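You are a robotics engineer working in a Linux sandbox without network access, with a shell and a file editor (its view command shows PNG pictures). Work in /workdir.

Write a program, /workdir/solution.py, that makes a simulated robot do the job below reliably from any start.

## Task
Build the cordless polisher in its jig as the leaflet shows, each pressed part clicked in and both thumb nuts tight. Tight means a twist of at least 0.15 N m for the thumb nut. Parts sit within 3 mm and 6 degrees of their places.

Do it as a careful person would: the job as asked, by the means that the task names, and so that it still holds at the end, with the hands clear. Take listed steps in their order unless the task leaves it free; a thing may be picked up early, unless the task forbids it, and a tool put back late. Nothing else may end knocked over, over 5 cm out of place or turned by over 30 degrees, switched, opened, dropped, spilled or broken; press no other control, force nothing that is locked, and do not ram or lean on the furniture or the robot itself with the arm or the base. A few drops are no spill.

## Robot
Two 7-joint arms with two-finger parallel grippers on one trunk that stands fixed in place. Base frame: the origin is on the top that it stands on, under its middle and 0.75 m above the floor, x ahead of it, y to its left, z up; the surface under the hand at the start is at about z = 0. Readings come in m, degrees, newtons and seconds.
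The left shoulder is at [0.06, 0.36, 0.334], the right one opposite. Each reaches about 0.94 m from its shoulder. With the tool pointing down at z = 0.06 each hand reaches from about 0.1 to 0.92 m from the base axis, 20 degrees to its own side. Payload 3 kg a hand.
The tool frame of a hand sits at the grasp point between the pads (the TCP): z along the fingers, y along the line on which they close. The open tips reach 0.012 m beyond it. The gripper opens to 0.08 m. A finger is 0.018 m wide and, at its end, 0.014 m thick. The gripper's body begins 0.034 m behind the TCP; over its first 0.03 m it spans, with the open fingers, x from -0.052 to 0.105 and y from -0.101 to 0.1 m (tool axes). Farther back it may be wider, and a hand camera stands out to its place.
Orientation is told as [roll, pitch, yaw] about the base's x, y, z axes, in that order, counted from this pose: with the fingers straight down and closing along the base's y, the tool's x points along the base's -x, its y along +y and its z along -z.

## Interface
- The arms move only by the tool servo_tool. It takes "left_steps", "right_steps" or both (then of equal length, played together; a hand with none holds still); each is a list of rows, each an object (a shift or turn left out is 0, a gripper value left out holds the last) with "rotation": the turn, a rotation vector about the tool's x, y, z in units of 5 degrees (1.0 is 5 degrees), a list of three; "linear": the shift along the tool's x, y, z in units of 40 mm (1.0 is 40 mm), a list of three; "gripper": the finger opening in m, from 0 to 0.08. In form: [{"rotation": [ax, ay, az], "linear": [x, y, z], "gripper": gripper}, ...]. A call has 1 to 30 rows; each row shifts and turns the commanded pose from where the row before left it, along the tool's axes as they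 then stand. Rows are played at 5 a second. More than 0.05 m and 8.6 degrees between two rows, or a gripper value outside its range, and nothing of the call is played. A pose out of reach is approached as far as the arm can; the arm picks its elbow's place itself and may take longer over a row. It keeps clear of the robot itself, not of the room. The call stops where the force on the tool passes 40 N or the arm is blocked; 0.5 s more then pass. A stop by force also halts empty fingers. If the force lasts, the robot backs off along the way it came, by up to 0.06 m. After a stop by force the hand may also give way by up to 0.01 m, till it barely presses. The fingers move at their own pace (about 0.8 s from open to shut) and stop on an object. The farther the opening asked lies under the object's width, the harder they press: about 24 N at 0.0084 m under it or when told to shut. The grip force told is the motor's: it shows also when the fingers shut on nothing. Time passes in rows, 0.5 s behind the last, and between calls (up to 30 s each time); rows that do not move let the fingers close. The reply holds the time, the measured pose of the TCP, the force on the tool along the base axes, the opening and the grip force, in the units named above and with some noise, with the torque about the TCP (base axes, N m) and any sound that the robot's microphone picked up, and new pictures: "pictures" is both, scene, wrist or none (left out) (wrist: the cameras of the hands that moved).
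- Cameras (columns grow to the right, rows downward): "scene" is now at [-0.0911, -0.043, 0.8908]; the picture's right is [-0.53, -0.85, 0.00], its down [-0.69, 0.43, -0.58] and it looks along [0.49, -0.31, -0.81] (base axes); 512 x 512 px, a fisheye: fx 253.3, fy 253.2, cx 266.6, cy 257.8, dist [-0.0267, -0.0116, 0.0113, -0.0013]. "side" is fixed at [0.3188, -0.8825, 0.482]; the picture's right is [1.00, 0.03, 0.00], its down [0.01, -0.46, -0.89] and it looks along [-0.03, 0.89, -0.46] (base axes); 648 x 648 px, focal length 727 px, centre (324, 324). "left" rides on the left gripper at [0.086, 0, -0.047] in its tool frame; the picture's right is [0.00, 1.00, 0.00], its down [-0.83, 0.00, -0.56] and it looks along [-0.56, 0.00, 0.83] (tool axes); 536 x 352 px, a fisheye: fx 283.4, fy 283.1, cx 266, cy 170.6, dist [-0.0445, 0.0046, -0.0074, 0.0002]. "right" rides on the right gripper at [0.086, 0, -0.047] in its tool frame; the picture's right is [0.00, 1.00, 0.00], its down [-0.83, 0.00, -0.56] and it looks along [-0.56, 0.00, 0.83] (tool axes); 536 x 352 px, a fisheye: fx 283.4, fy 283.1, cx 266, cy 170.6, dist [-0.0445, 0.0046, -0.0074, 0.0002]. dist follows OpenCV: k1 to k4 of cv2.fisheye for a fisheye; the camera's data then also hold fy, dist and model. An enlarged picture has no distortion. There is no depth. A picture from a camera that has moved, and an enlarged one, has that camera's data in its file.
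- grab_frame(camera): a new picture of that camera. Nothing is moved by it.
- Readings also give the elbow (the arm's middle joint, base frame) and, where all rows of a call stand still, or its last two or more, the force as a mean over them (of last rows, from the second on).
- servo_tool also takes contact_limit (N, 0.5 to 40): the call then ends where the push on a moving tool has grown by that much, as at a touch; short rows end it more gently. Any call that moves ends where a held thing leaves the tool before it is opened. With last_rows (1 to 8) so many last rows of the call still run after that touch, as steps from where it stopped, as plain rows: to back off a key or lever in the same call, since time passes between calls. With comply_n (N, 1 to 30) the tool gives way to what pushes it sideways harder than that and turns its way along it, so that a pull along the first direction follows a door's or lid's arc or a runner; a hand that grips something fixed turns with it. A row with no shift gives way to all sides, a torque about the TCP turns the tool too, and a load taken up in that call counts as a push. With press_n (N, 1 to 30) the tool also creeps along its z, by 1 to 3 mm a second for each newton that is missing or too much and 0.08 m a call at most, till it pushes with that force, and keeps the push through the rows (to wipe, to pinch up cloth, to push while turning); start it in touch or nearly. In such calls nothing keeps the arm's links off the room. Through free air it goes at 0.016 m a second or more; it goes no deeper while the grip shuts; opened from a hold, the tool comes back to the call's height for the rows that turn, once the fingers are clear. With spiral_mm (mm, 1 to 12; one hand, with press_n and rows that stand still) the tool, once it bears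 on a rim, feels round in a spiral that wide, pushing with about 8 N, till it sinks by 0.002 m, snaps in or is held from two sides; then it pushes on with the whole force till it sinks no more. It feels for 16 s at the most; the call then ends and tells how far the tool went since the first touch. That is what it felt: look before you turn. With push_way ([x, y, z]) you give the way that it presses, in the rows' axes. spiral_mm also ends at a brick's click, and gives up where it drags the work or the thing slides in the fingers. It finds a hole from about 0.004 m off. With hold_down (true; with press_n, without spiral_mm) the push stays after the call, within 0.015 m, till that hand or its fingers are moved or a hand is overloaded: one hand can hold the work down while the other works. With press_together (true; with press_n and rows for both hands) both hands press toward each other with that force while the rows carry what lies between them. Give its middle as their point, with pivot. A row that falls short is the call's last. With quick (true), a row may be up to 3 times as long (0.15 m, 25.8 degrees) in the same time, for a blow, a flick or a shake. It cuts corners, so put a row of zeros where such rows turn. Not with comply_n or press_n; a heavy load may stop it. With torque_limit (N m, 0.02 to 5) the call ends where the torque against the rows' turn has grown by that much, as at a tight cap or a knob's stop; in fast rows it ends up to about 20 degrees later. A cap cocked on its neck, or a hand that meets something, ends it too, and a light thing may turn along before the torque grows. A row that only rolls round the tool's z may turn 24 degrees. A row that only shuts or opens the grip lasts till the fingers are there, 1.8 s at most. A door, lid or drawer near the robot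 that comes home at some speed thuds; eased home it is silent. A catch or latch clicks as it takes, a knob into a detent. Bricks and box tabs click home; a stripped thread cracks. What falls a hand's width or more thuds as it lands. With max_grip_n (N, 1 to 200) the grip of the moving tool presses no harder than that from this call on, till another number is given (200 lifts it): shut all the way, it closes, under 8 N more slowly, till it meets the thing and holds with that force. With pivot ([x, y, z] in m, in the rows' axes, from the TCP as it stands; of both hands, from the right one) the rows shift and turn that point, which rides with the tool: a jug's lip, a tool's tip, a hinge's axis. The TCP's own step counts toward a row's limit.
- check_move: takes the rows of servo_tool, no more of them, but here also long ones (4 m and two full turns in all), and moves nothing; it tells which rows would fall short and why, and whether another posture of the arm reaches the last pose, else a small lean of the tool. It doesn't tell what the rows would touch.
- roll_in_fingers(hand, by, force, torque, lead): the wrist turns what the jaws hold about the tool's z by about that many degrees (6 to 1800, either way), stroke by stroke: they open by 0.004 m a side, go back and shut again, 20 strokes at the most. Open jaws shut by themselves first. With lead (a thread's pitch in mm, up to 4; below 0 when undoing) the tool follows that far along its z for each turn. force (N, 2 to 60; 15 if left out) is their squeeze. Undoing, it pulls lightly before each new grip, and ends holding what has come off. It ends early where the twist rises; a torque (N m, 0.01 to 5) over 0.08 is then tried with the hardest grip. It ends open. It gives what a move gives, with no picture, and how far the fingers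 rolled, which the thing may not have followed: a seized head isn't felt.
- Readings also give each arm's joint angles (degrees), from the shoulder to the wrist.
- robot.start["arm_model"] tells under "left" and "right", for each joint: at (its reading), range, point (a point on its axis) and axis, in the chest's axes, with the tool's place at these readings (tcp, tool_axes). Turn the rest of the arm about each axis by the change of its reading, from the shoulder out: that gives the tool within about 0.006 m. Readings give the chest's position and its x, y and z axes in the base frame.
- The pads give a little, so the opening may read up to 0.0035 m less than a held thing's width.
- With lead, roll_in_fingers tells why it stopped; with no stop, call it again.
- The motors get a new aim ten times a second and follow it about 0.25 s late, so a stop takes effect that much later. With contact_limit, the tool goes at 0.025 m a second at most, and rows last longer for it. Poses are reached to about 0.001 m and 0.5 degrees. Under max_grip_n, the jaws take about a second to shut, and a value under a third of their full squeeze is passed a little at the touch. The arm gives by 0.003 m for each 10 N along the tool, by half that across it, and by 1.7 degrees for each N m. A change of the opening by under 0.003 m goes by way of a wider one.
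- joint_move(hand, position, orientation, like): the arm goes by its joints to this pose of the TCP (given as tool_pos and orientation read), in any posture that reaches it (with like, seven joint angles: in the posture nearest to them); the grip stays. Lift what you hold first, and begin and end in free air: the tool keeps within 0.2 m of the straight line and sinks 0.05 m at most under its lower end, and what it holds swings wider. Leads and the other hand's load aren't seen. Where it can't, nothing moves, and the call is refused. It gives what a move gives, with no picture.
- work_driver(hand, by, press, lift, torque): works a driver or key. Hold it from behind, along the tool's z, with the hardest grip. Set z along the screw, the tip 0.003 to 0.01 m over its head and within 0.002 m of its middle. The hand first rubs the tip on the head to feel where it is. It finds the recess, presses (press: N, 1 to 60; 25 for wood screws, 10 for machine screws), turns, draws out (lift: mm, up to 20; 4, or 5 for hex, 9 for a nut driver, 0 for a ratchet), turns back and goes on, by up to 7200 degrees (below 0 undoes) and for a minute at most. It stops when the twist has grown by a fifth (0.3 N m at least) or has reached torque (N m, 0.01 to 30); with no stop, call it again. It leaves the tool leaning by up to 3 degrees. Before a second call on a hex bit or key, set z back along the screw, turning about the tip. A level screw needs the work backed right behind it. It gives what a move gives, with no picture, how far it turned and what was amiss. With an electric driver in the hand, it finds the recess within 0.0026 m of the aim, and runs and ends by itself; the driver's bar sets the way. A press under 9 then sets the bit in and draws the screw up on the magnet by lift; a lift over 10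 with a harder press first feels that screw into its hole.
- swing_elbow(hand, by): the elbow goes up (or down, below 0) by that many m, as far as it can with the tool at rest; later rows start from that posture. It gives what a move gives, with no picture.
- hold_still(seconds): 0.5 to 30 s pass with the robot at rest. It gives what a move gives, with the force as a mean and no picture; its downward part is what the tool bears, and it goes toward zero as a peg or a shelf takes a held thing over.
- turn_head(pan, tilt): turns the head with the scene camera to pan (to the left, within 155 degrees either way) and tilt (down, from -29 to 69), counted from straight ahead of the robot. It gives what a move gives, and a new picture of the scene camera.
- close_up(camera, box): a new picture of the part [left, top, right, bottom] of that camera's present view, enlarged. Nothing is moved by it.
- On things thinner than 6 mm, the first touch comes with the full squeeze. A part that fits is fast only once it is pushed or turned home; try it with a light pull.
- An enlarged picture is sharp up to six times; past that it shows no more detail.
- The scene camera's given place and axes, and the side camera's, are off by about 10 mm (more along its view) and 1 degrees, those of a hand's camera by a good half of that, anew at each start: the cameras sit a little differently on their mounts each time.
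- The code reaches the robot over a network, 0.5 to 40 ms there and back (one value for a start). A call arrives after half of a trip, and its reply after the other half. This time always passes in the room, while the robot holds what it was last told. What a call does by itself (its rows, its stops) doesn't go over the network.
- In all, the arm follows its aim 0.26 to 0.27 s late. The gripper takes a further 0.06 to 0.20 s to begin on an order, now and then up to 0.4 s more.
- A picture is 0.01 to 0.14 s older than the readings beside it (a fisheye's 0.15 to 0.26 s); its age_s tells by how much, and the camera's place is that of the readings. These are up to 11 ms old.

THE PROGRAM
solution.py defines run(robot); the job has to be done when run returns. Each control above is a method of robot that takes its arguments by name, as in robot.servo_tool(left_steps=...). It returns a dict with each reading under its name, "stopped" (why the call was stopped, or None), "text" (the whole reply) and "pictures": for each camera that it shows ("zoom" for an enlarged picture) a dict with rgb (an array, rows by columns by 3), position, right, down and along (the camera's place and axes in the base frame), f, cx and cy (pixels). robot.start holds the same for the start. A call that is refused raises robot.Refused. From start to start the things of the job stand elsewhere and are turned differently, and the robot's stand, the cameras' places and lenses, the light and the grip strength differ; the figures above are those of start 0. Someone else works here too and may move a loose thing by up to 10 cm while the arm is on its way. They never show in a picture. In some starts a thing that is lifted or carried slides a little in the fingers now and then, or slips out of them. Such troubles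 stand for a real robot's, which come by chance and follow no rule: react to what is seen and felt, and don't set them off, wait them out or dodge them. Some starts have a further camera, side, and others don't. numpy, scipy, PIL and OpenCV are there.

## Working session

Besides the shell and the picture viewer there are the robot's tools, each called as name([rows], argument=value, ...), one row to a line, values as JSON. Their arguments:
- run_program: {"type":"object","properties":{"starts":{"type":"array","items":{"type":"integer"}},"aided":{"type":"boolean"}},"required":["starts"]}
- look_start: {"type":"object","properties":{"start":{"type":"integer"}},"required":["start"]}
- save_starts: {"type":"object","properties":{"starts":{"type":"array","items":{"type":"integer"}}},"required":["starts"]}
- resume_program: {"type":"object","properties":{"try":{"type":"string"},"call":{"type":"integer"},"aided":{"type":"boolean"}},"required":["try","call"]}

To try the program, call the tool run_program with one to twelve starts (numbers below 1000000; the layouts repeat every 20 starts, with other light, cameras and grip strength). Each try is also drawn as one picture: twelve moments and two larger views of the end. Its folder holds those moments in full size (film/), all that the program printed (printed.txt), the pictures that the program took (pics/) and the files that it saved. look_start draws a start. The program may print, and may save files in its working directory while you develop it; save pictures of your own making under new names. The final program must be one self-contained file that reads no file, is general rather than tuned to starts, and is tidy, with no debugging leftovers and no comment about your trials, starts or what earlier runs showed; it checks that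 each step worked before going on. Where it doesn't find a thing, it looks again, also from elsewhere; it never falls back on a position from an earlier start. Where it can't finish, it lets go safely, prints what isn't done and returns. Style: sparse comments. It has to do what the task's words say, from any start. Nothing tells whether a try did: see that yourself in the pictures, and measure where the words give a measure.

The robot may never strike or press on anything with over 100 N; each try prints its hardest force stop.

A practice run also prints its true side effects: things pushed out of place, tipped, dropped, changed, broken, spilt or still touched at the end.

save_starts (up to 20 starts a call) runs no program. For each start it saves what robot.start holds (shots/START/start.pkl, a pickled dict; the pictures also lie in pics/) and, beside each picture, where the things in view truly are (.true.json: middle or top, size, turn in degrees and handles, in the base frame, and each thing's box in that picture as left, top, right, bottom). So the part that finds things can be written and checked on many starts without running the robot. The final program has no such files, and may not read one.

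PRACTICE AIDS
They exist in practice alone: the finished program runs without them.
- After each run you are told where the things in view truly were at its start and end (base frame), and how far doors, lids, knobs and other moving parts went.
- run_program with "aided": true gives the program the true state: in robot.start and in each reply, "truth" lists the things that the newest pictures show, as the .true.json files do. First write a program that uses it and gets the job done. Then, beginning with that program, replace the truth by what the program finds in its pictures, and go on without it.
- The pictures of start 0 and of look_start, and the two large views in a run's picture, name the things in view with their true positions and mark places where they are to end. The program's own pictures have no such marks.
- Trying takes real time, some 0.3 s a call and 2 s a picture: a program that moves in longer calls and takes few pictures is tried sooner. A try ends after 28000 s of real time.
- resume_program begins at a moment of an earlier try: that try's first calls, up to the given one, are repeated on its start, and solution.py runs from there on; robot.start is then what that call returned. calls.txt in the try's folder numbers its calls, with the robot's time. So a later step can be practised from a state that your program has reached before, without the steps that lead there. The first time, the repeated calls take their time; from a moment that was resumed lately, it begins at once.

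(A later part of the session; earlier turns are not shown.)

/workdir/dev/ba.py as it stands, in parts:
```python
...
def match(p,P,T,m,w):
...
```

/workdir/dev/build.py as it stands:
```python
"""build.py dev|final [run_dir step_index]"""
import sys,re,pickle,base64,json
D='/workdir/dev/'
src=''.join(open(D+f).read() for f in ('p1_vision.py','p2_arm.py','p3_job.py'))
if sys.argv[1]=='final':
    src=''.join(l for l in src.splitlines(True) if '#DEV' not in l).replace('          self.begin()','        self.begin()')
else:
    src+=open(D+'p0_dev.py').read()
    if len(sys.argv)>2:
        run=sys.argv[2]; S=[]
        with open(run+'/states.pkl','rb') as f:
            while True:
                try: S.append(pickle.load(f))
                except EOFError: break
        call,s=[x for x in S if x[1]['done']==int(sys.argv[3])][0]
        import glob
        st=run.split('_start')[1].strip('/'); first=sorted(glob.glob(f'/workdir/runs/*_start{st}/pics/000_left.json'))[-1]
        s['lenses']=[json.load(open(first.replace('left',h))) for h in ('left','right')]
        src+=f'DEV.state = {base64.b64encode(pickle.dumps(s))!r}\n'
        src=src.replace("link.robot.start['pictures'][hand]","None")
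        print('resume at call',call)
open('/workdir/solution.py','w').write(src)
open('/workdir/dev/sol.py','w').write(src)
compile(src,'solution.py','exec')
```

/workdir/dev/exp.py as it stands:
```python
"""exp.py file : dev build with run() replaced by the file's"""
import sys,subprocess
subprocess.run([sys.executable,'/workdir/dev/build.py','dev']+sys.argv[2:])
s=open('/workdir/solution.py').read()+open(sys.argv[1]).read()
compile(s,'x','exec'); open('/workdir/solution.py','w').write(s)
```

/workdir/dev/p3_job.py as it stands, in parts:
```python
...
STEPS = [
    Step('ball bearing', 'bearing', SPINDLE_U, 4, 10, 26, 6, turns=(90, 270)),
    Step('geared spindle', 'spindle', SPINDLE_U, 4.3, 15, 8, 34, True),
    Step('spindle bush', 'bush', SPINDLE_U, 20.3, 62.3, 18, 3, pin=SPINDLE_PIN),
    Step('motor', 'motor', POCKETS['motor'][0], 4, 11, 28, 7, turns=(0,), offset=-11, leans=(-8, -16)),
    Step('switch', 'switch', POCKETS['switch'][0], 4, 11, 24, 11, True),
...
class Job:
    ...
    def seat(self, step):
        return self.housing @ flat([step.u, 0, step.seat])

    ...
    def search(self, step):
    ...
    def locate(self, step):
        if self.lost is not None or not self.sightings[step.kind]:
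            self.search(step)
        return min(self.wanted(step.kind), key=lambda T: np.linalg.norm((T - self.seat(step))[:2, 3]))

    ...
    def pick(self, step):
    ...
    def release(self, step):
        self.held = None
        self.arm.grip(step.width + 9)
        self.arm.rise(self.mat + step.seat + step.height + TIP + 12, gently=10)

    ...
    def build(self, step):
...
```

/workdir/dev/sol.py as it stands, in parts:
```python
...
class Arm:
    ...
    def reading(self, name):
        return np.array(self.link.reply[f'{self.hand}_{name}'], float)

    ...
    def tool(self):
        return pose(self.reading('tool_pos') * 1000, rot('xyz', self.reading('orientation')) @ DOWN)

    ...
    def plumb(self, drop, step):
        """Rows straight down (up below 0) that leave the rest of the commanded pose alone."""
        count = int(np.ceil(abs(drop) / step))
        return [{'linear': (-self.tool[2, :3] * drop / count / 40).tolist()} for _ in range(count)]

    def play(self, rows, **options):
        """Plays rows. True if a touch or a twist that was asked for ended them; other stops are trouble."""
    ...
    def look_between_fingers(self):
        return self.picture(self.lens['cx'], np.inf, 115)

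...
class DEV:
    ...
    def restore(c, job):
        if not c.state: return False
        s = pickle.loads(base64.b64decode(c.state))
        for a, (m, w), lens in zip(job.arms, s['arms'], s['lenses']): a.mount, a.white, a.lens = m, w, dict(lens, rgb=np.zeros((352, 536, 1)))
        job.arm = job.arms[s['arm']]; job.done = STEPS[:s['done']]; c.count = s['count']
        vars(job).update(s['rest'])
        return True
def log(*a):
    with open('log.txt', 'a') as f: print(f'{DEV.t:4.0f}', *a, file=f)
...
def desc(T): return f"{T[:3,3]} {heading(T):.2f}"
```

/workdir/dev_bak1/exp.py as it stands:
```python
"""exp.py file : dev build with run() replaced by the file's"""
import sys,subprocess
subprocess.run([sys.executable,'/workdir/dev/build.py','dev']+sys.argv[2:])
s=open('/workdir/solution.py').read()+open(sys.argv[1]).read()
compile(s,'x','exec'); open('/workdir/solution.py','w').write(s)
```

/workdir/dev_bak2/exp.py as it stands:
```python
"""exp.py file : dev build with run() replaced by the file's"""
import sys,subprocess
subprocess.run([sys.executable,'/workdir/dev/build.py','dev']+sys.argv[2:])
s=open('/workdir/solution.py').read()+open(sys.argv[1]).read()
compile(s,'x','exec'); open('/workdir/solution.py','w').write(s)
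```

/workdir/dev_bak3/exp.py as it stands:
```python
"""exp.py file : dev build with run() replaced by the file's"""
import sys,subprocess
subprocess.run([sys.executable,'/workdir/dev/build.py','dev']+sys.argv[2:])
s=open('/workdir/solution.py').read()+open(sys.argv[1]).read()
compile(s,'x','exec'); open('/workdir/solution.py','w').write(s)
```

```bash
cd /workdir; sed -n '/== spindle bush/,$p' runs/030_start41/log.txt | cut -c1-170 | grep -v settle | head -60; echo; sed -n '/== motor/,$p' runs/030_start44/log.txt | cut -c1-170 | grep -v settle | head -50
```

```text
 217 == spindle bush call 102
 218    pin 0.86 [-0.31 -0.01] [271.06  80.87]
 218    plan 150.0 0 0 32.0 tried 0 room 7.3
 222    inspect [(0.98, '[226.6  215.06   6.  ] 0.00', 'TRUE-off [ 0.4  -0.06  0.1 ] yaw -90.0 tilt 0')] [0.97 0.12]
 227    grip [ 0.8   0.24 -0.4 ] gap 16.5 27.3
 227    carry [37, 40, 43, 46, 46, 46, 91, 96, 96]
 231    STOP servo_tool stopped in row 10 (right hand): the held thing left the tool; the commanded pose is now the measured one
 231 TROUBLE stopped in row 10 (right hand): the held thing left the tool; the commanded pose is now the measured one
 237    hunt 0.6 [232.19 153.51   8.18] 0.64 tilt 19.1 TRUE-off [21.46 17.86  0.24] yaw -54.0 tilt 90
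 237    hunt 0.54 [251.95 169.46   9.84] 2.37 tilt 27.8 TRUE-off [ 1.25  2.62 -1.06] yaw -54.0 tilt 90
 237    hunt 0.51 [253.95 143.61  31.84] 0.73 tilt 7.2 TRUE-off [  0.37  26.68 -23.69] yaw -54.0 tilt 90
 253    hunt 0.48 [250.64 170.43   9.7 ] 6.58 tilt 30.3 TRUE-off [ 1.7   0.9  -0.79] yaw -54.0 tilt 90
 253    hunt 0.45 [255.83 172.73   9.37] -2.42 tilt 25.8 TRUE-off [ 0.58 -0.57 -0.69] yaw -54.0 tilt 90
 253    hunt 0.42 [249.52 155.22  23.85] -0.28 tilt 13.8 TRUE-off [  6.42  15.84 -15.58] yaw -54.0 tilt 90
 274    hunt 0.45 [252.37 143.32  31.46] 0.00 tilt 0.0 TRUE-off [  2.63  26.68 -23.36] yaw -54.0 tilt 90
 274    hunt 0.44 [257.24 141.75  35.12] 0.04 tilt 4.0 TRUE-off [ -2.63  28.38 -27.01] yaw -54.0 tilt 90
 274    hunt 0.42 [235.91 151.    10.97] -1.54 tilt 18.3 TRUE-off [19.73 20.73 -2.57] yaw -54.0 tilt 90
 293    STOP servo_tool stopped in row 6 (right hand): the force on the tool passed its limit at 40 N (the readings are from after the stop); the commanded pose is now th
 293 TROUBLE visit stopped in row 6 (right hand): the force on the tool passed its limit at 40 N (the readings are from after the stop); the commanded pose is now the mea
 299    SHORT [-9.75  4.89  4.95] [ 52.5  45.4   5.8  82.1  -6.8  50.8 -96.4] ['t: 298.6', 'stops so far: 1, the hardest at 40 N']
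 300    STOP servo_tool stopped in row 2 (right hand): the force on the tool passed its limit at 51 N (the readings are from after the stop); the commanded pose is now th
 300 TROUBLE visit stopped in row 2 (right hand): the force on the tool passed its limit at 51 N (the readings are from after the stop); the commanded pose is now the mea
 305    SHORT [-5.28  5.23  9.95] [ 57.6  41.8  -0.4  88.1  -3.3  46.2 -53.3] ['t: 305.3', 'stops so far: 2, the hardest at 51 N']
 306    STOP servo_tool stopped in row 2 (right hand): the force on the tool passed its limit at 45 N (the readings are from after the stop); the commanded pose is now th
 306 TROUBLE visit stopped in row 2 (right hand): the force on the tool passed its limit at 45 N (the readings are from after the stop); the commanded pose is now the mea
 316    hunt 0.26 [430.53 266.24  11.21] -1.78 tilt 29.6 TRUE-off [-173.28  -94.38   -2.34] yaw -54.0 tilt 90
 316    hunt 0.25 [430.68 262.15  12.68] -1.63 tilt 27.3 TRUE-off [-173.68  -90.33   -3.93] yaw -54.0 tilt 90
 316    hunt 0.23 [438.36 269.27   1.37] -1.79 tilt 19.4 TRUE-off [-182.86  -97.38    7.07] yaw -54.0 tilt 90
 334    hunt 0.5 [ 65.96 266.55   5.42] -1.73 tilt 18.4 TRUE-off [188.81 -98.39   2.98] yaw -54.0 tilt 90
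 334    hunt 0.49 [ 68.47 273.35   3.05] 1.76 tilt 18.4 TRUE-off [ 186.28 -105.2     5.35] yaw -54.0 tilt 90
 334    hunt 0.45 [ 53.54 275.26   0.71] 0.95 tilt 11.5 TRUE-off [ 202.59 -105.58    7.51] yaw -54.0 tilt 90
 354    hunt 0.53 [481.02 107.62  -2.29] -3.89 tilt 33.2 TRUE-off [-224.03   64.92   11.36] yaw -54.0 tilt 90
 354    hunt 0.41 [483.14 102.36  -3.9 ] 0.00 tilt 0.0 TRUE-off [-228.14   67.64   12.  ] yaw -54.0 tilt 90
 354    hunt 0.33 [451.3   92.05  24.7 ] -1.32 tilt 45.0 TRUE-off [-192.13   78.1   -14.87] yaw -54.0 tilt 90
 401    hunt 0.4 [  54.58 -272.73   -4.65] -1.92 tilt 20.7 TRUE-off [200.19 444.8   13.13] yaw -54.0 tilt 90
 401    hunt 0.38 [  46.71 -283.03   -3.25] 0.00 tilt 0.0 TRUE-off [208.29 453.03  11.35] yaw -54.0 tilt 90
 401    hunt 0.37 [  38.73 -311.44   -5.23] 1.68 tilt 18.9 TRUE-off [215.67 483.26  13.65] yaw -54.0 tilt 90
 420    hunt 0.42 [  47.7  -280.23   -3.92] 0.00 tilt 0.0 TRUE-off [207.3  450.23  12.02] yaw -54.0 tilt 90
 420    hunt 0.42 [  63.96 -259.19    7.73] 1.79 tilt 19.0 TRUE-off [190.76 431.08   0.69] yaw -54.0 tilt 90
 420    hunt 0.38 [  65.94 -265.89    5.79] -1.83 tilt 19.2 TRUE-off [189.23 437.82   2.64] yaw -54.0 tilt 90
 474    hunt 0.32 [ 271.9  -165.27   19.81] 0.10 tilt 19.9 TRUE-off [-15.25 336.41 -11.36] yaw -54.0 tilt 90
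 474    hunt 0.27 [ 238.47 -118.73   22.04] -1.32 tilt 12.4 TRUE-off [ 15.35 288.29 -13.8 ] yaw -54.0 tilt 90
 474    hunt 0.27 [ 264.37 -166.41   24.42] 1.05 tilt 13.2 TRUE-off [ -8.06 336.08 -16.16] yaw -54.0 tilt 90
 489    hunt 0.2 [239.15 -82.56  32.71] -2.28 tilt 29.6 TRUE-off [ 16.25 249.68 -23.84] yaw -54.0 tilt 90
 489    hunt 0.19 [325.14  10.47   1.92] -1.05 tilt 24.6 TRUE-off [-67.7  159.75   6.72] yaw -54.0 tilt 90
 489    hunt 0.19 [324.98 -25.39   1.77] -0.53 tilt 24.7 TRUE-off [-67.52 195.62   6.87] yaw -54.0 tilt 90
 503    hunt 0.31 [237.52  74.57  19.67] 1.90 tilt 19.9 TRUE-off [ 17.4   97.44 -11.22] yaw -54.0 tilt 90
 503    hunt 0.3 [237.71  69.69  18.64] 0.00 tilt 0.0 TRUE-off [ 17.29 100.31 -10.54] yaw -54.0 tilt 90
 503    hunt 0.26 [276.04  98.28  63.88] 1.76 tilt 21.8 TRUE-off [-22.17  73.6  -55.36] yaw -54.0 tilt 90
 521    pin 0.91 [-0.28 -0.44] [271.09  80.45]
 521    plan 45.0 0 0 37.6 tried 0 room 7.1
 529    grip [-0.18 -0.14  1.45] gap 15.8 27.2
 529 TROUBLE the spindle bush has to be set down and taken afresh
 529    plan 150.0 0 0 32.0 tried 0 room 7.4
 529    carry [42, 42, 42, 42, 42, 39, 42, 42, 42, 39, 39, 39, 39, 43, 43]
 547    hunt 0.5 [221.88 221.47   8.05] 4.11 tilt 34.6 TRUE-off [ 1.29 -1.22  1.09] yaw 61.0 tilt 90
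 547    hunt 0.42 [220.61 218.33  12.  ] 1.18 tilt 17.1 TRUE-off [ 2.57  0.2  -3.63] yaw 61.0 tilt 90
 547    hunt 0.34 [226.9  155.77  -2.55] 2.97 tilt 18.2 TRUE-off [-4.53 62.09 10.94] yaw 61.0 tilt 90
 565    hunt 0.46 [ 68.77 273.06   3.37] 1.75 tilt 18.2 TRUE-off [155.   -57.89   5.03] yaw 61.0 tilt 90
 565    hunt 0.46 [ 65.24 266.24   5.73] -1.72 tilt 18.2 TRUE-off [158.55 -51.08   2.67] yaw 61.0 tilt 90

 241 == motor call 129
 242    housing 0.65 [271.87 -30.31   5.8 ] 90.27
 242    plan 90.1 -8 0 42.0 tried 0 room 11.4
 245    inspect [(0.91, '[226.95 280.23   5.8 ] 90.07', 'TRUE-off [ 0.06 -0.23  0.3 ] yaw -90.0 tilt 0')] [0.91 0.55]
 251    grip [ 0.04  0.87 -1.53] gap 27.1 37.8
 251    carry [45, 45, 45, 45, 57, 57, 57, 54, 102, 102, 102, 102, 99, 96]
 254    STOP servo_tool stopped in row 8 (right hand): the held thing left the tool; the commanded pose is now the measured one
 254 TROUBLE stopped in row 8 (right hand): the held thing left the tool; the commanded pose is now the measured one
 261    hunt 0.79 [240.19 236.35   5.6 ] 93.11 tilt 0.0 TRUE-off [ 0.08 -0.34  0.5 ] yaw -87.0 tilt 0
 261    hunt 0.78 [240.19 236.35   5.6 ] 93.11 tilt 0.0 TRUE-off [ 0.08 -0.34  0.5 ] yaw -87.0 tilt 0
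 261    hunt 0.56 [244.98 235.23   9.1 ] 92.77 tilt 14.1 TRUE-off [-2.1   1.03 -2.73] yaw -87.0 tilt 0
 276    housing 0.63 [271.82 -30.05   5.8 ] 90.30
 276    plan 93.2 -8 0 42.0 tried 0 room 6.8
 279    inspect [(0.94, '[240.11 236.45   5.8 ] 93.35', 'TRUE-off [ 0.18 -0.45  0.3 ] yaw -87.0 tilt 0')] [0.94 0.56]
 286    grip [ 1.45 -0.87  0.47] gap 27.1 37.1
 286    carry [47, 59, 59, 59, 59, 56, 104, 104, 104, 104, 101, 98]
 291    hold 0.84 [-0.92  0.08 -0.17] TRUE-off [ 0.27 -0.32  0.37] yaw -90.0 tilt 0
 296    entry -0.4 True [ 0.3 -0.8 -0.6]
 303    entry -0.2 True [ 0.8  1.6 -0.6]
 308    entry -0.7 True [-0.1 -0.4  0.2]
 315    entry -2.8 False [ 0.  -0.4  1. ]
 316    seat 3.7 [-0.2 -1.7  4.3] [-0.8   0.81]
 323    tamp motor 8 5.8 [-0.3  0.2  0.1]
 324    tamp motor 14 5.5 [-0.1  0.1  1.2]
 326    tamp motor 22 5.5 [-1.   0.2  2.2]
 327 TROUBLE the motor is not in its place
 334    hunt 0.79 [270.9   35.38  14.18] 90.67 tilt 9.5 TRUE-off [ 0.27  0.48 -0.75] yaw -89.0 tilt 10
 334    hunt 0.67 [270.86  34.14  14.7 ] 93.58 tilt 5.8 TRUE-off [ 0.05  0.92 -1.03] yaw -89.0 tilt 10
 334    hunt 0.65 [271.25  36.41  13.68] 91.72 tilt 12.7 TRUE-off [ 0.12  0.1  -0.41] yaw -89.0 tilt 10
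 349    housing 0.56 [272.08 -29.88   5.8 ] 90.26
 349    plan 90.7 -8 0 42.2 tried 0 room 2.5
 357    grip [ 1.47 -0.94 -0.28] gap 27.0 36.9
 357 TROUBLE the motor has to be set down and taken afresh
 357    plan 90.1 -8 0 42.0 tried 0 room 11.3
 357    plan 90.1 -16 0 42.0 tried 1 room 12.4
 357    carry [97, 100, 103, 103, 103, 103, 61, 64, 64, 64, 64, 46, 46, 46]
 374    hunt 0.84 [227.18 282.94   6.33] 91.33 tilt 0.0 TRUE-off [-0.07  0.06 -0.23] yaw -89.0 tilt 0
 374    hunt 0.84 [227.18 282.95   6.33] 91.32 tilt 0.0 TRUE-off [-0.07  0.06 -0.23] yaw -89.0 tilt 0
 374    hunt 0.29 [228.34 245.64   6.85] -88.18 tilt 0.0 TRUE-off [-1.5  47.36 -0.75] yaw -89.0 tilt 0
 382    housing 0.64 [272.06 -29.94   5.8 ] 90.24
 382    plan 91.2 -8 0 42.0 tried 0 room 10.7
 385    inspect [(0.91, '[227.04 283.62   5.8 ] 91.08', 'TRUE-off [ 0.05 -0.62  0.3 ] yaw -89.0 tilt 0')] [0.91 0.53]
 391    grip [ 0.55 -0.33 -0.03] gap 27.0 37.2
 391    carry [46, 46, 46, 52, 58, 58, 58, 55, 103, 103, 103, 103, 100, 97]
 397    hold 0.85 [-0.58  0.07 -0.09] TRUE-off [-0.89 -0.19  0.18] yaw -90.0 tilt 0
 400    entry -3.7 False [-0.5  0.1 -0.7]
 401    seat 2.5 [-0.9 -0.7  0.5] [ 0.46 -0.12]
 407    tamp motor 8 0.1 [ 0.1 -0.3  0.2]
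 408 == switch call 251
 408 Traceback (most recent call last):
```

```bash
cd /workdir; for f in runs/02[2-8]_start*/log.txt runs/030_start*/log.txt; do python - "$f" <<'EOF'
import sys,re
f=sys.argv[1]; L=open(f).read().splitlines(); part=None
for i,l in enumerate(L):
    m=re.match(r'\s*\d+ == (.*) call',l)
    if m: part=m[1]
    if 'STOP' in l and 'left the tool' in l:
        prev=[x for x in L[max(0,i-4):i] if 'carry' in x]
        nxt=[x for x in L[i:i+6] if 'hunt' in x]
        print(f[5:-8],part,l[:6],re.search(r'row \d+',l)[0],'|',prev[-1].strip()[:130] if prev else L[i-1][:60]); print('      ',nxt[0][5:] if nxt else None)
EOF
done
```

```text
022_start10 top shell  332   row 5 |  330    hold 1 0.96 [ 1.04 -0.28 -0.75] [-0.21  0.07  0.37] 
       None
022_start5 ball bearing  149   row 17 |  144    hold 1 0.94 [-0.36  0.28 -0.4 ] [-0.37 -0.11 -0.08] 
       None
022_start6 spindle bush  223   row 3 |  220    hold 1 0.79 [-1.19  0.11  0.75] [-0.12 -0.38 -0.08] 
       None
022_start8 switch  282   row 4 |  279    hold 1 0.93 [-0.96 -0.1   0.59] [ 0.45 -0.25 -0.43] 
       None
024_start14 backing plate  792   row 5 | 788    carry [103, 103, 103, 91, 88, 88, 91, 91, 91, 91, 88, 88, 88, 88, 88, 76, 43, 43, 43, 43, 43, 47, 47]
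          hunt 0.4 [266.7   76.81  51.01] -1.31 tilt 18.8 TRUE-off [0.03 3.4  6.21] yaw -47.0 tilt 1
025_start16 second thumb nut  523   row 17 | 517    carry [37, 37, 37, 37, 37, 37, 37, 37, 37, 37, 46, 64, 64, 73, 76, 76, 79, 79, 79, 81, 81]
          hunt 0.94 [ 251.36 -202.08    5.37] 0.00 tilt 0.0 TRUE-off [0.64 0.08 0.58] yaw -9.0 tilt 0
025_start20 first thumb nut  434   row 2 | 432    carry [38, 41, 68, 71, 77, 77, 77, 71, 71, 71, 71, 77, 80, 80, 80, 80, 80, 80, 82, 82]
          hunt 0.95 [ 226.77 -265.2     5.88] 0.00 tilt 0.0 TRUE-off [0.23 0.2  0.07] yaw -90.0 tilt 0
025_start21 ball bearing  169   row 3 | 166    carry [79, 79, 79, 79, 79, 79, 79, 79, 79, 79, 76, 76, 76, 76, 76, 76, 76, 76]
          hunt 0.91 [306.26 155.21   6.51] 0.00 tilt 0.0 TRUE-off [ 0.74 -0.21 -0.06] yaw -89.0 tilt 0
028_start27 speed wheel  994   row 4 | 992    carry [82, 82, 82, 79, 70, 70, 76, 79, 79, 79, 79, 76, 70, 67, 67, 67, 64, 43, 41, 41]
          hunt 0.68 [ 271.47 -153.36   39.22] -0.09 tilt 5.5 TRUE-off [-63.27 305.85 -32.7 ] yaw -88.0 tilt 0
028_start28 balance ring  979   row 2 | 977    carry [38, 38, 38, 38, 38, 38, 38, 38, 44, 44, 44, 68, 95, 97, 97]
          hunt 0.93 [227.36 354.54   6.14] 0.00 tilt 0.0 TRUE-off [-0.36  0.46 -0.14] yaw -90.0 tilt 0
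030_start27 speed control  313   row 3 | 310    carry [77, 77, 77, 77, 77, 95, 104, 104, 104, 104, 89, 89, 89, 89]
          hunt 0.84 [308.54 214.66   5.98] 90.17 tilt 0.0 TRUE-off [0.46 0.34 0.52] yaw -90.0 tilt 0
030_start27 first thumb nut  466   row 2 | 464    carry [40, 40, 70, 73, 76, 76, 76, 73, 73, 73, 73, 76, 82, 82, 82, 82, 82, 82, 84, 84]
          hunt 0.98 [ 227.09 -265.24    5.74] 0.00 tilt 0.0 TRUE-off [-0.09  0.24  0.21] yaw -90.0 tilt 0
030_start39 second thumb nut  530   row 19 | 524    carry [37, 37, 37, 37, 37, 37, 37, 37, 37, 37, 46, 64, 64, 70, 76, 76, 79, 79, 79, 81, 81]
          hunt 0.88 [ 257.08 -194.94    5.66] 0.00 tilt 0.0 TRUE-off [-0.08 -0.06  0.29] yaw -5.0 tilt 0
030_start41 spindle bush  231   row 10 | 227    carry [37, 40, 43, 46, 46, 46, 91, 96, 96]
          hunt 0.6 [232.19 153.51   8.18] 0.64 tilt 19.1 TRUE-off [21.46 17.86  0.24] yaw -54.0 tilt 90
030_start43 ball bearing  169   row 18 | 164    carry [76, 76, 76, 76, 76, 76, 76, 76, 76, 76, 76, 76, 76, 76, 76, 76, 76, 76]
          hunt 0.95 [283.15 102.78  19.2 ] 0.00 tilt 0.0 TRUE-off [-0.15  0.22  0.25] yaw 3.0 tilt 0
030_start44 motor  254   row 8 | 251    carry [45, 45, 45, 45, 57, 57, 57, 54, 102, 102, 102, 102, 99, 96]
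          hunt 0.79 [240.19 236.35   5.6 ] 93.11 tilt 0.0 TRUE-off [ 0.08 -0.34  0.5 ] yaw -87.0 tilt 0
030_start47 backing plate 1137   row 4 | 1134    carry [100, 100, 100, 88, 88, 88, 88, 88, 88, 88, 88, 88, 88, 88, 88, 76, 46, 43, 43, 43, 43, 47, 47]
          hunt 0.96 [271.18  79.87  56.46] 0.00 tilt 0.0 TRUE-off [-0.18  0.13  0.04] yaw 9.0 tilt 0
030_start47 backing plate 1245   row 4 | 1242    carry [99, 99, 99, 87, 87, 87, 87, 87, 87, 87, 87, 87, 87, 87, 87, 72, 45, 42, 42, 42, 42, 46, 46]
       None
```

```bash
cd /workdir; for f in runs/028_start*/log.txt runs/030_start*/log.txt; do echo -n "$f "; sed -n '/== backing plate/,/== polishing/p' $f | grep -E "entry|seat|heard|SPIRAL" | head -8| sed 's/^ *[0-9]* *//; s/\*\*\* heard: //; s/call [0-9]*//' | tr '\n' ';' | cut -c1-260; echo; done
```

```text
runs/028_start15/log.txt entry -0.2 True [ 0.  -0.7  1. ];snap, pop ;SPIRAL [  1.5  -1.8 -12.5];seat -0.5 [0.  1.4 1.6] [ 0.61 -1.36];

runs/028_start19/log.txt entry -3.7 False [-0.2  0.  -0.2];snap, pop ;seat -0.1 [-0.6 -0.4  1.7] [ 0.48 -1.32];

runs/028_start27/log.txt 
runs/028_start28/log.txt entry -4.7 False [ 0.2 -0.1 -0.8];pop ;snap ;seat 0.0 [-0.6  0.1  0.6] [ 0.69 -0.06];

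runs/028_start29/log.txt pop ;entry -4.8 False [0.2 0.4 0.5];snap ;seat 0.5 [-1.4  0.5  0.1] [ 0.41 -0.29];

runs/028_start30/log.txt entry -1.0 True [-0.4 -0.8  0.6];snap, pop ;SPIRAL [  0.7  -0.2 -11.9];seat -0.8 [-1.2  0.7  2. ] [0.88 0.16];

runs/028_start31/log.txt pop ;entry -3.1 False [-0.4  0.1  0.5];snap ;seat -0.0 [ 0.5 -0.2  2.2] [-0.12  0.59];

runs/028_start32/log.txt entry 0.9 True [ 0.3 -1.1  1.5];snap ;SPIRAL [ -2.    2.6 -12.5];pop ;seat 0.6 [0.7 0.3 4.3] [-1.02  2.76];

runs/028_start33/log.txt pop ;entry -3.0 False [-0.6  0.1 -0.4];snap ;seat 0.1 [-0.9 -0.2  1.9] [-0.12 -0.55];

runs/028_start34/log.txt entry -1.3 True [ 0.4  0.6 -1.4];snap, pop ;SPIRAL [ -0.8  -4.1 -14. ];seat -3.0 [-0.1 -0.2  1.1] [-0.83 -3.98];

runs/028_start35/log.txt entry -4.5 False [ 0.5 -0.5 -0.2];snap, pop ;seat -0.0 [ 0.5 -0.5  1.2] [0.33 0.23];

runs/028_start36/log.txt entry -2.6 False [ 0.2  0.4 -0.2];pop ;snap ;seat 0.1 [-0.8  0.1  1.6] [ 0.36 -1.11];

runs/030_start27/log.txt pop ;entry -3.4 False [-0.3 -0.1 -0.5];snap ;seat 1.4 [ 1.  -0.5  0.1] [-0.19 -0.89];

runs/030_start37/log.txt pop ;entry -4.0 False [-1.   0.  -0.6];snap ;seat 0.2 [-0.8 -0.7  1.4] [0.51 0.37];

runs/030_start38/log.txt entry -3.9 False [-0.4 -0.3  0.3];pop ;snap ;seat 0.2 [ 0.2 -0.3  0.7] [0.95 0.03];

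runs/030_start39/log.txt entry -3.3 False [-0.3 -0.1 -0.5];pop ;snap ;seat 0.3 [1.1 0.1 1.4] [0.34 0.1 ];

runs/030_start40/log.txt entry -4.1 False [ 0.4 -0.4 -0.1];pop ;snap ;seat -0.0 [-0.4 -0.4  1.6] [ 0.85 -1.09];

runs/030_start41/log.txt 
runs/030_start42/log.txt pop ;entry -1.1 True [-0.3 -0.9  0.2];snap ;SPIRAL [ -3.2   0.4 -12.8];seat -1.6 [0.6 0.8 1.4] [-2.55 -0.66];

runs/030_start43/log.txt pop ;entry -0.6 True [0.7 0.1 0. ];snap ;SPIRAL [ -0.7  -2.  -12.4];seat -0.7 [-0.6  0.4  1.5] [ 0.39 -1.36];

runs/030_start44/log.txt 
runs/030_start45/log.txt pop ;entry -3.8 False [-0.5  0.3 -0.2];snap ;seat 1.0 [ 0.  -0.2  1.9] [-0.24 -0.66];

runs/030_start47/log.txt pop ;entry -1.4 True [ 0.   0.1 -0.5];snap ;SPIRAL [  1.6  -7.4 -14.2];entry 0.6 True [ 1.1  0.4 -2.5];SPIRAL [ 1.1 -4.  -1.7];entry -0.0 True [-0.5  0.8 -2.5];SPIRAL [  0.4   0.5 -10.7];

runs/030_start48/log.txt entry -4.4 False [-0.4 -0.6 -0.6];pop ;snap ;seat 0.5 [ 0.2  0.1 -0.4] [0.3  0.06];
```

```bash
cd /workdir; sed -i 's/rest={k: v for k, v in vars(job).items() if k not in (.link., .arms., .arm., .done.)}/rest={k: v for k, v in vars(job).items() if k not in ("link", "arms", "arm", "done", "stuck")}/' dev/p0_dev.py; grep -n "rest=" dev/p0_dev.py; sed -n '/== balance ring/,$p' runs/030_start37/log.txt | cut -c1-170; head -30 dev/mech.py; tail -5 runs/030_start37/calls.txt | cut -c1-200
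```

```text
36:                  rest={k: v for k, v in vars(job).items() if k not in ("link", "arms", "arm", "done", "stuck")})), f)
 682 == balance ring call 406
 692    pin 0.85 [-0.1   0.79] [272.73  79.97]
 692    plan 135.0 0 0 46.0 tried 1 room 100.0
 697    inspect [(0.93, '[227.05 355.09   5.8 ] 0.00', 'TRUE-off [-0.05 -0.09  0.2 ] yaw -90.0 tilt 0')] [0.93 0.23]
 700    settle 2 [-0.56  0.01  0.2 ]
 703    grip [-0.15  0.21  0.3 ] gap 31.2 30.4
 703    carry [37, 37, 37, 37, 37, 37, 37, 37, 43, 43, 43, 67, 94, 97, 97]
 708    hold 0.99 [-0.3   0.08 -0.38] TRUE-off [-0.34  0.23  0.3 ] yaw -135.0 tilt 1
 710    settle 0 [ 0.01 -0.23 -0.5 ]
 711    *** heard: pop call 426
 711    entry -4.2 False [ 0.4  0.  -0.7]
 715    seat -0.1 [-0.4 -1.5  5.8] [-0.53 -0.12]
 719    placed 0.94 [-0.67  0.95] 0.00 app 1.00 TRUE-off [-0.83  0.82  0.2 ] yaw -135.0 tilt 0
 721    settle 0 [ 0.01 -0.    0.6 ]
 724    *** heard: snap call 434
 724    tamp spindle 10 0.3 [-0.1 -1.4  1.5]
 726    settle 1 [-0.01 -0.22 -0.  ]
 729    tamp wheel 10 0.4 [1.1 0.9 0.1]
 732    settle 1 [0.16 0.48 0.4 ]
 734    tamp button 10 0.2 [ 0.8 -0.2  2.7]
 735 == backing plate call 443
 750    pin 0.81 [-0.01  0.57] [272.81  79.74]
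 750    plan -135.0 -8 0 64.0 tried 15 room 24.1
 755    inspect [(0.96, '[ 230.26 -345.      5.8 ] 0.00', 'TRUE-off [-0.26  0.    0.7 ] yaw -90.0 tilt 0')] [0.96 0.16]
 758    settle 2 [0.33 0.17 0.44]
 761    grip [-0.36  0.2  -0.13] gap 48.6 29.4
 761    carry [43, 43, 43, 43, 46, 46, 46, 79, 91, 91, 91, 88, 85, 91, 91, 91, 91, 91, 91, 91, 103, 103, 103]
 769    hold 0.93 [-0.18  0.06 -0.28] TRUE-off [ 0.1  -0.41  0.5 ] yaw -45.0 tilt 1
 770    eased 48.9 15.7
 772    settle 1 [ 0.06 -0.13 -0.  ]
 774    *** heard: pop call 479
 774    entry -4.0 False [-1.   0.  -0.6]
 776    *** heard: snap call 481
 776    seat 0.2 [-0.8 -0.7  1.4] [0.51 0.37]
 780    placed 0.93 [-0.1  -0.08] 0.00 app 1.00 TRUE-off [ 0.17 -0.18  0.7 ] yaw -45.0 tilt 0
 783    settle 1 [-0.09 -0.48  0.2 ]
 786    tamp wheel 10 0.3 [0.  1.  2.1]
 788    settle 0 [ 0.33  0.53 -0.4 ]
 791    tamp button 10 -0.0 [-0.5  0.1  1.6]
 792 == polishing pad call 492
 798    pin 0.89 [ 0.06 -0.32] [272.89  78.85]
 798    plan -150.0 -16 0 70.0 tried 38 room 100.0
 803    inspect [(0.93, '[ 230.22 -430.11    5.8 ] 0.00', 'TRUE-off [-0.22  0.11  0.05] yaw -90.0 tilt 0')] [0.93 0.25]
 806    settle 2 [-0.4  -0.31 -0.19]
 809    grip [ 0.38 -0.29 -0.81] gap 53.6 30.0
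 809    carry [49, 49, 49, 49, 49, 49, 49, 49, 49, 55, 58, 88, 100, 100, 100, 100, 94, 100, 100, 100, 100, 100, 100, 121, 127, 127, 127]
 817    hold 0.91 [-0.4   0.03 -0.45] TRUE-off [ 0.4  -0.78  0.75] yaw -31.0 tilt 0
 819    eased 54.0 15.8
 820    settle 1 [-0.18  0.14 -0.5 ]
 822    entry -4.1 False [-0.4  0.3 -0.4]
 824    *** heard: snap call 551
 824    seat -0.2 [-0.2  0.6 -0.1] [0.31 0.27]
 827    placed 0.81 [ 0.57 -0.19] 0.00 app 1.00 TRUE-off [ 0.17 -0.18  0.05] yaw -31.0 tilt 0
 829    settle 1 [-0.11 -0.18 -0.  ]
 832    tamp pad 10 0.5 [-1.1  0.7  0.1]
 836    settle 2 [-0.74 -0.47 -0.1 ]
 838    tamp wheel 10 0.3 [-0.1 -0.1  0.3]
 841    settle 0 [ 0.1   0.38 -0.  ]
 844    tamp button 10 0.1 [-0.8  0.3  2.5]
import numpy as np, cv2, pickle
from scipy.spatial.transform import Rotation as Rot
np.set_printoptions(suppress=True, precision=1, linewidth=200)
DOWN = np.diag([-1.0, 1.0, -1.0])
def axes(yaw, lean=0):
    return Rot.from_euler('ZY', [yaw, lean], degrees=True).as_matrix() @ DOWN
def save(name, pic):
    cv2.imwrite(name + '.png', pic['rgb'][..., ::-1]); pickle.dump(pic, open(name + '.pkl', 'wb'))
class Arm:
    def __init__(s, robot, hand):
        s.r, s.h = robot, hand; s.sg = 1 if hand == 'right' else -1
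        s.take(robot.start if hand + '_tool_pos' in robot.start else robot.hold_still(seconds=.5)); s.sync()
    def take(s, r):
        s.last = r; s.pos = np.array(r[s.h + '_tool_pos']) * 1000
        s.R = Rot.from_euler('xyz', r[s.h + '_orientation'], degrees=True).as_matrix() @ DOWN
        s.F = np.array(r[s.h + '_force']); s.gap = r[s.h + '_finger_gap'] * 1000
        for l in r['text'].split('\n'):
            if l.startswith('heard'): print('      ***', l, s.pos, r['t'])
        return r
    def sync(s): s.cp, s.cR = s.pos.copy(), s.R.copy()
    def log(s, tag):
        r = s.last
        extra = [l for l in r['text'].split('\n') if not l.startswith(('left', 'right_', 'right joints', 'chest', 'head', 't:', 'heard'))]
        print(f"{tag:10s}", s.pos, r[s.h + '_orientation'], 'F', s.F, 'M', r[s.h + '_moment'], 'gap %.1f' % s.gap, r[s.h + '_gripper_force'], ' | '.join(extra)[:330].replace('the force on the tool changed by as much as was asked; the commanded pose now lies on the row\'s line, as far along as the tool got', 'touch'))
    def servo(s, rows, **kw):
        return s.take(s.r.servo_tool(**{s.h + '_steps': rows}, **kw))
    def go(s, p, R=None, grip=None, step=40, tail=0, **kw):
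        p = np.array(p, float); R = s.cR if R is None else R
        rv = Rot.from_matrix(s.cR.T @ R).as_rotvec()
        n = int(max(1, np.ceil(np.linalg.norm(p - s.cp) / step), np.ceil(np.degrees(np.linalg.norm(rv)) / 8)))
564 839.1 s servo_tool
565 840.7 s servo_tool
566 843.6 s servo_tool
567 844.3 s servo_tool
568 846.1 s servo_tool
```

```bash
cd /workdir; cat > /tmp/x.py <<'EOF'

def zs():
    th = DEV.things
    while isinstance(th, dict): th = th.get('things') or next(iter(th.values()), None)
    return {t['name'][-6:]: (np.round(np.array(t['centre']) * 1000, 1).tolist(), t.get('tilt')) for t in th if t['name'] in ('geared spindle', 'backing plate', 'balance ring')}
def creep(job, dz, n, label):
    arm = job.arm
    for i in range(n):
        try: arm.play(arm.plumb(dz, 1) + [{}] * 3)
        except Trouble as t: log('TROUBLE', t); return
        log('  ', label, '%.2f' % (arm.tool[2, 3] - job.z0), arm.reading('force'), 'gap %.1f' % arm.gap)
def run(robot):
    job = Job(robot); DEV.restore(job)
    step = STEPS[13]
    job.build(step); job.done.remove(step)
    arm = job.arm
    for rep in range(2):
        job.lost = job.seat(step)[:3, 3]
        T = job.locate(step); log('at', desc(T), zs())
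        job.pick(step); job.z0 = arm.tool[2, 3]
        creep(job, -1, 10, 'pull')
        creep(job, -3, 3, 'pull')
        arm.look_between_fingers(); log(zs())
        creep(job, 3, 5, 'push')
        creep(job, 1, 10, 'push')
        creep(job, -1, 6, 'back')
        job.release(step)
    job.lost = job.seat(step)[:3, 3]
    T = job.locate(step); log('at', desc(T), zs())
EOF
python dev/exp.py /tmp/x.py runs/030_start37 13
```

```text
resume at call 443
```

resume_program(try="030_start37", call=443, aided=true)

```text
start 37: the program crashed; ended at 871 s after 98 calls; force stops 1, the hardest at 40 N; side effects: none; picture: runs/031_start37/film.png
truly, at the start (base frame, m): ball bearing middle [0.307, 0.155, 0.012], turned -90.0 degrees; spindle bush middle [0.227, 0.215, 0.012], turned -90.0 degrees; motor middle [0.227, 0.285, 0.017], turned -90.0 degrees; battery pack middle [0.302, 0.355, 0.016], turned -90.0 degrees; top shell middle [0.316, -0.327, 0.018], turned -90.0 degrees; balance ring middle [0.227, 0.355, 0.012], turned -90.0 degrees; geared spindle middle [0.232, 0.155, 0.035], turned -90.0 degrees; speed control middle [0.307, 0.215, 0.028], turned -90.0 degrees; switch middle [0.307, 0.27, 0.028], turned -90.0 degrees; thumb nut middle [0.227, -0.21, 0.012], turned -90.0 degrees; thumb nut middle [0.227, -0.265, 0.012], turned -90.0 degrees; speed wheel middle [0.209, 0.06, 0.012], turned -90.0 degrees; power button middle [0.209, -0.12, 0.012], turned -90.0 degrees; backing plate middle [0.23, -0.345, 0.02], turned -90.0 degrees; polishing pad middle [0.23, -0.43, 0.017], turned -90.0 degrees; white helmet right vent slider middle [0.702, -0.182, 0.246], slid to -0.0 (shut 0.0, open 0.009)
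truly, at the end (base frame, m): ball bearing middle [0.273, 0.079, 0.016], turned 47.0 degrees; spindle bush middle [0.273, 0.079, 0.032], turned -156.0 degrees; motor middle [0.273, 0.038, 0.021], turned -90.0 degrees; battery pack middle [0.272, -0.109, 0.02], turned -90.0 degrees; top shell middle [0.273, -0.031, 0.031], turned -90.0 degrees; balance ring middle [0.273, 0.08, 0.049], turned -133.0 degrees; geared spindle middle [0.273, 0.079, 0.039], turned -122.0 degrees; speed control middle [0.272, -0.031, 0.032], turned -90.0 degrees; switch middle [0.272, -0.058, 0.032], turned -90.0 degrees; thumb nut middle [0.272, 0.0, 0.049], turned 41.0 degrees; thumb nut middle [0.272, -0.155, 0.049], turned 46.0 degrees; speed wheel middle [0.209, 0.06, 0.012], turned -90.0 degrees; power button middle [0.26, -0.052, 0.051], turned 46.0 degrees; backing plate middle [0.273, 0.079, 0.07], turned -47.0 degrees; polishing pad middle [0.23, -0.43, 0.017], turned -90.0 degrees; polisher housing middle [0.272, -0.031, 0.03], turned -90.0 degrees
truly, parts that move: white helmet right vent slider slides from 0 (shut) to 9 (open) mm: -0 at the start, -0 to -0 on the way, -0 at the end; red helmet right vent slider slides from 0 (shut) to 9 (open) mm: -0 at the start, -0 to -0 on the way, -0 at the end
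Traceback (most recent call last):
  File "solution.py", line 1564, in run
    job.release(step)
    ~~~~~~~~~~~^^^^^^
  File "solution.py", line 1303, in release
    self.arm.grip(step.width + 9)
    ~~~~~~~~~~~~~^^^^^^^^^^^^^^^^
  File "solution.py", line 686, in grip
    self.play([{'gripper': min(opening, 80) / 1000}])
    ~~~~~~~~~^^^^^^^^^^^^^^^^^^^^^^^^^^^^^^^^^^^^^^^^
  File "solution.py", line 633, in play
    raise Trouble(stopped)
<run_path>.Trouble: stopped in row 1 (left hand): the force on the tool passed its limit at 40 N (the readings are from after the stop); the commanded pose is now the measured one
```

```bash
cd /workdir; cat runs/031_start37/log.txt | cut -c1-170 | grep -v settle
```

```text
 762    pin 0.75 [-0.25  0.27] [272.58  79.44]
 762    plan -135.0 -8 0 64.0 tried 15 room 24.1
 766    inspect [(0.93, '[ 229.95 -345.11    5.8 ] 0.00', 'TRUE-off [0.05 0.11 0.7 ] yaw -90.0 tilt 0')] [0.93 0.18]
 772    grip [-0.75  0.61  0.07] gap 49.0 30.0
 772    carry [43, 43, 43, 43, 46, 46, 46, 79, 91, 91, 91, 88, 85, 91, 91, 91, 91, 91, 91, 91, 103, 103, 103]
 780    hold 0.87 [ 0.39  0.08 -0.68] TRUE-off [-0.09 -0.6  -0.  ] yaw -46.0 tilt 1
 781    eased 49.099999999999994 12.5
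 788    entry -1.1 True [-1.4 -0.5  0.5]
 796    *** heard: snap, pop call 484
 796    SPIRAL [ -0.6  -2.7 -11.8]
 797    seat -0.6 [ 0.2 -0.2  1.9] [ 0.42 -3.25]
 800    placed 0.97 [-0.04 -1.74] 0.00 app 1.00 TRUE-off [ 0.17 -1.18  0.7 ] yaw -45.0 tilt 2
 809    hunt 0.94 [272.39  78.16  56.3 ] 89.83 tilt 1.6 TRUE-off [0.36 0.12 0.2 ] yaw -45.0 tilt 2
 809    hunt 0.94 [272.39  78.17  56.3 ] 89.83 tilt 1.6 TRUE-off [0.36 0.11 0.2 ] yaw -45.0 tilt 2
 809    hunt 0.94 [272.38  78.17  56.3 ] 0.01 tilt 1.6 TRUE-off [0.37 0.11 0.2 ] yaw -45.0 tilt 2
 809 at [272.39  78.16  56.3 ] 89.83 {'e ring': ([272.0, 78.0, 49.0], 0), 'pindle': ([272.0, 79.0, 39.0], 2), ' plate': ([273.0, 78.0, 70.0], 2)}
 809    plan -105.0 0 0 64.0 tried 0 room 18.5
 815    inspect [(0.98, '[272.7   77.97  56.3 ] 89.83', 'TRUE-off [0.3  0.03 0.2 ] yaw -45.0 tilt 2')] [0.98 0.19]
 822    grip [0.2  0.03 0.3 ] gap 48.1 29.4
 823    pull 1.20 [-0.3  0.6  0.2] gap 48.1
 824    pull 1.30 [ 0.2 -0.4 -2.9] gap 48.1
 826    pull 2.30 [-0.8 -0.8 -2.8] gap 48.1
 827    pull 3.60 [ 0.  -0.7 -2.8] gap 48.1
 828    pull 3.50 [ 0.7  0.4 -3.4] gap 48.1
 830    pull 4.40 [ 0.   0.1 -2.8] gap 48.1
 831    pull 5.30 [ 0.3 -0.6 -4.1] gap 48.1
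 832    pull 6.50 [-0.3 -0.8 -3.1] gap 48.1
 834    pull 7.30 [-0.2  0.1 -3.4] gap 48.1
 835    pull 8.80 [ 0.2 -0.7 -4.1] gap 48.1
 837    pull 11.70 [-0.2 -1.2 -3.9] gap 48.1
 838    pull 14.70 [-0.5  0.1 -3.8] gap 48.1
 840    pull 17.40 [ 0.  -1.7 -3.1] gap 48.1
 840 {'e ring': ([272.0, 78.0, 65.0], 4), 'pindle': ([272.0, 79.0, 57.0], 2), ' plate': ([273.0, 78.0, 87.0], 2)}
 842    push 14.20 [-1.2  0.8 -4.1] gap 48.1
 844    push 12.10 [ 1.   0.4 -1.9] gap 48.1
 846    push 10.90 [-0.2  1.4  3.4] gap 48.0
 848    push 10.70 [-1.2  0.8 12.4] gap 48.0
 849    push 2.60 [-0.2  1.6 -3. ] gap 48.1
 850    push 1.90 [ 0.3  0.5 -3.1] gap 48.1
 852    push 1.20 [ 0.4  1.1 -1.4] gap 48.0
 853    push 1.20 [-0.4  0.3 -0.7] gap 48.0
 854    push 0.80 [-0.3  0.3  2.2] gap 48.0
 856    push 0.00 [-0.6  0.   4.1] gap 48.0
 857    push 0.00 [-0.7  0.9  6. ] gap 48.0
 858    push -0.10 [-1.2  1.9  9.5] gap 48.0
 860    push -0.20 [-1.   3.6 12.2] gap 48.0
 861    push -0.10 [-0.4  3.1 16. ] gap 48.0
 863    push -0.20 [-0.3  4.  18.1] gap 48.0
 864    back -0.10 [-0.2  2.6 14.6] gap 48.0
 865    back -0.10 [ 0.2  1.4 12.3] gap 48.0
 867    back 0.00 [1.5 0.6 8.2] gap 48.0
 868    back 0.00 [ 1.3 -0.3  5.1] gap 48.0
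 869    back 0.10 [-0.8  0.7  3.4] gap 48.0
 871    back 0.10 [0.6 0.1 1.2] gap 48.0
 871    STOP servo_tool stopped in row 1 (left hand): the force on the tool passed its limit at 40 N (the readings are from after the stop); the commanded pose is now the
```

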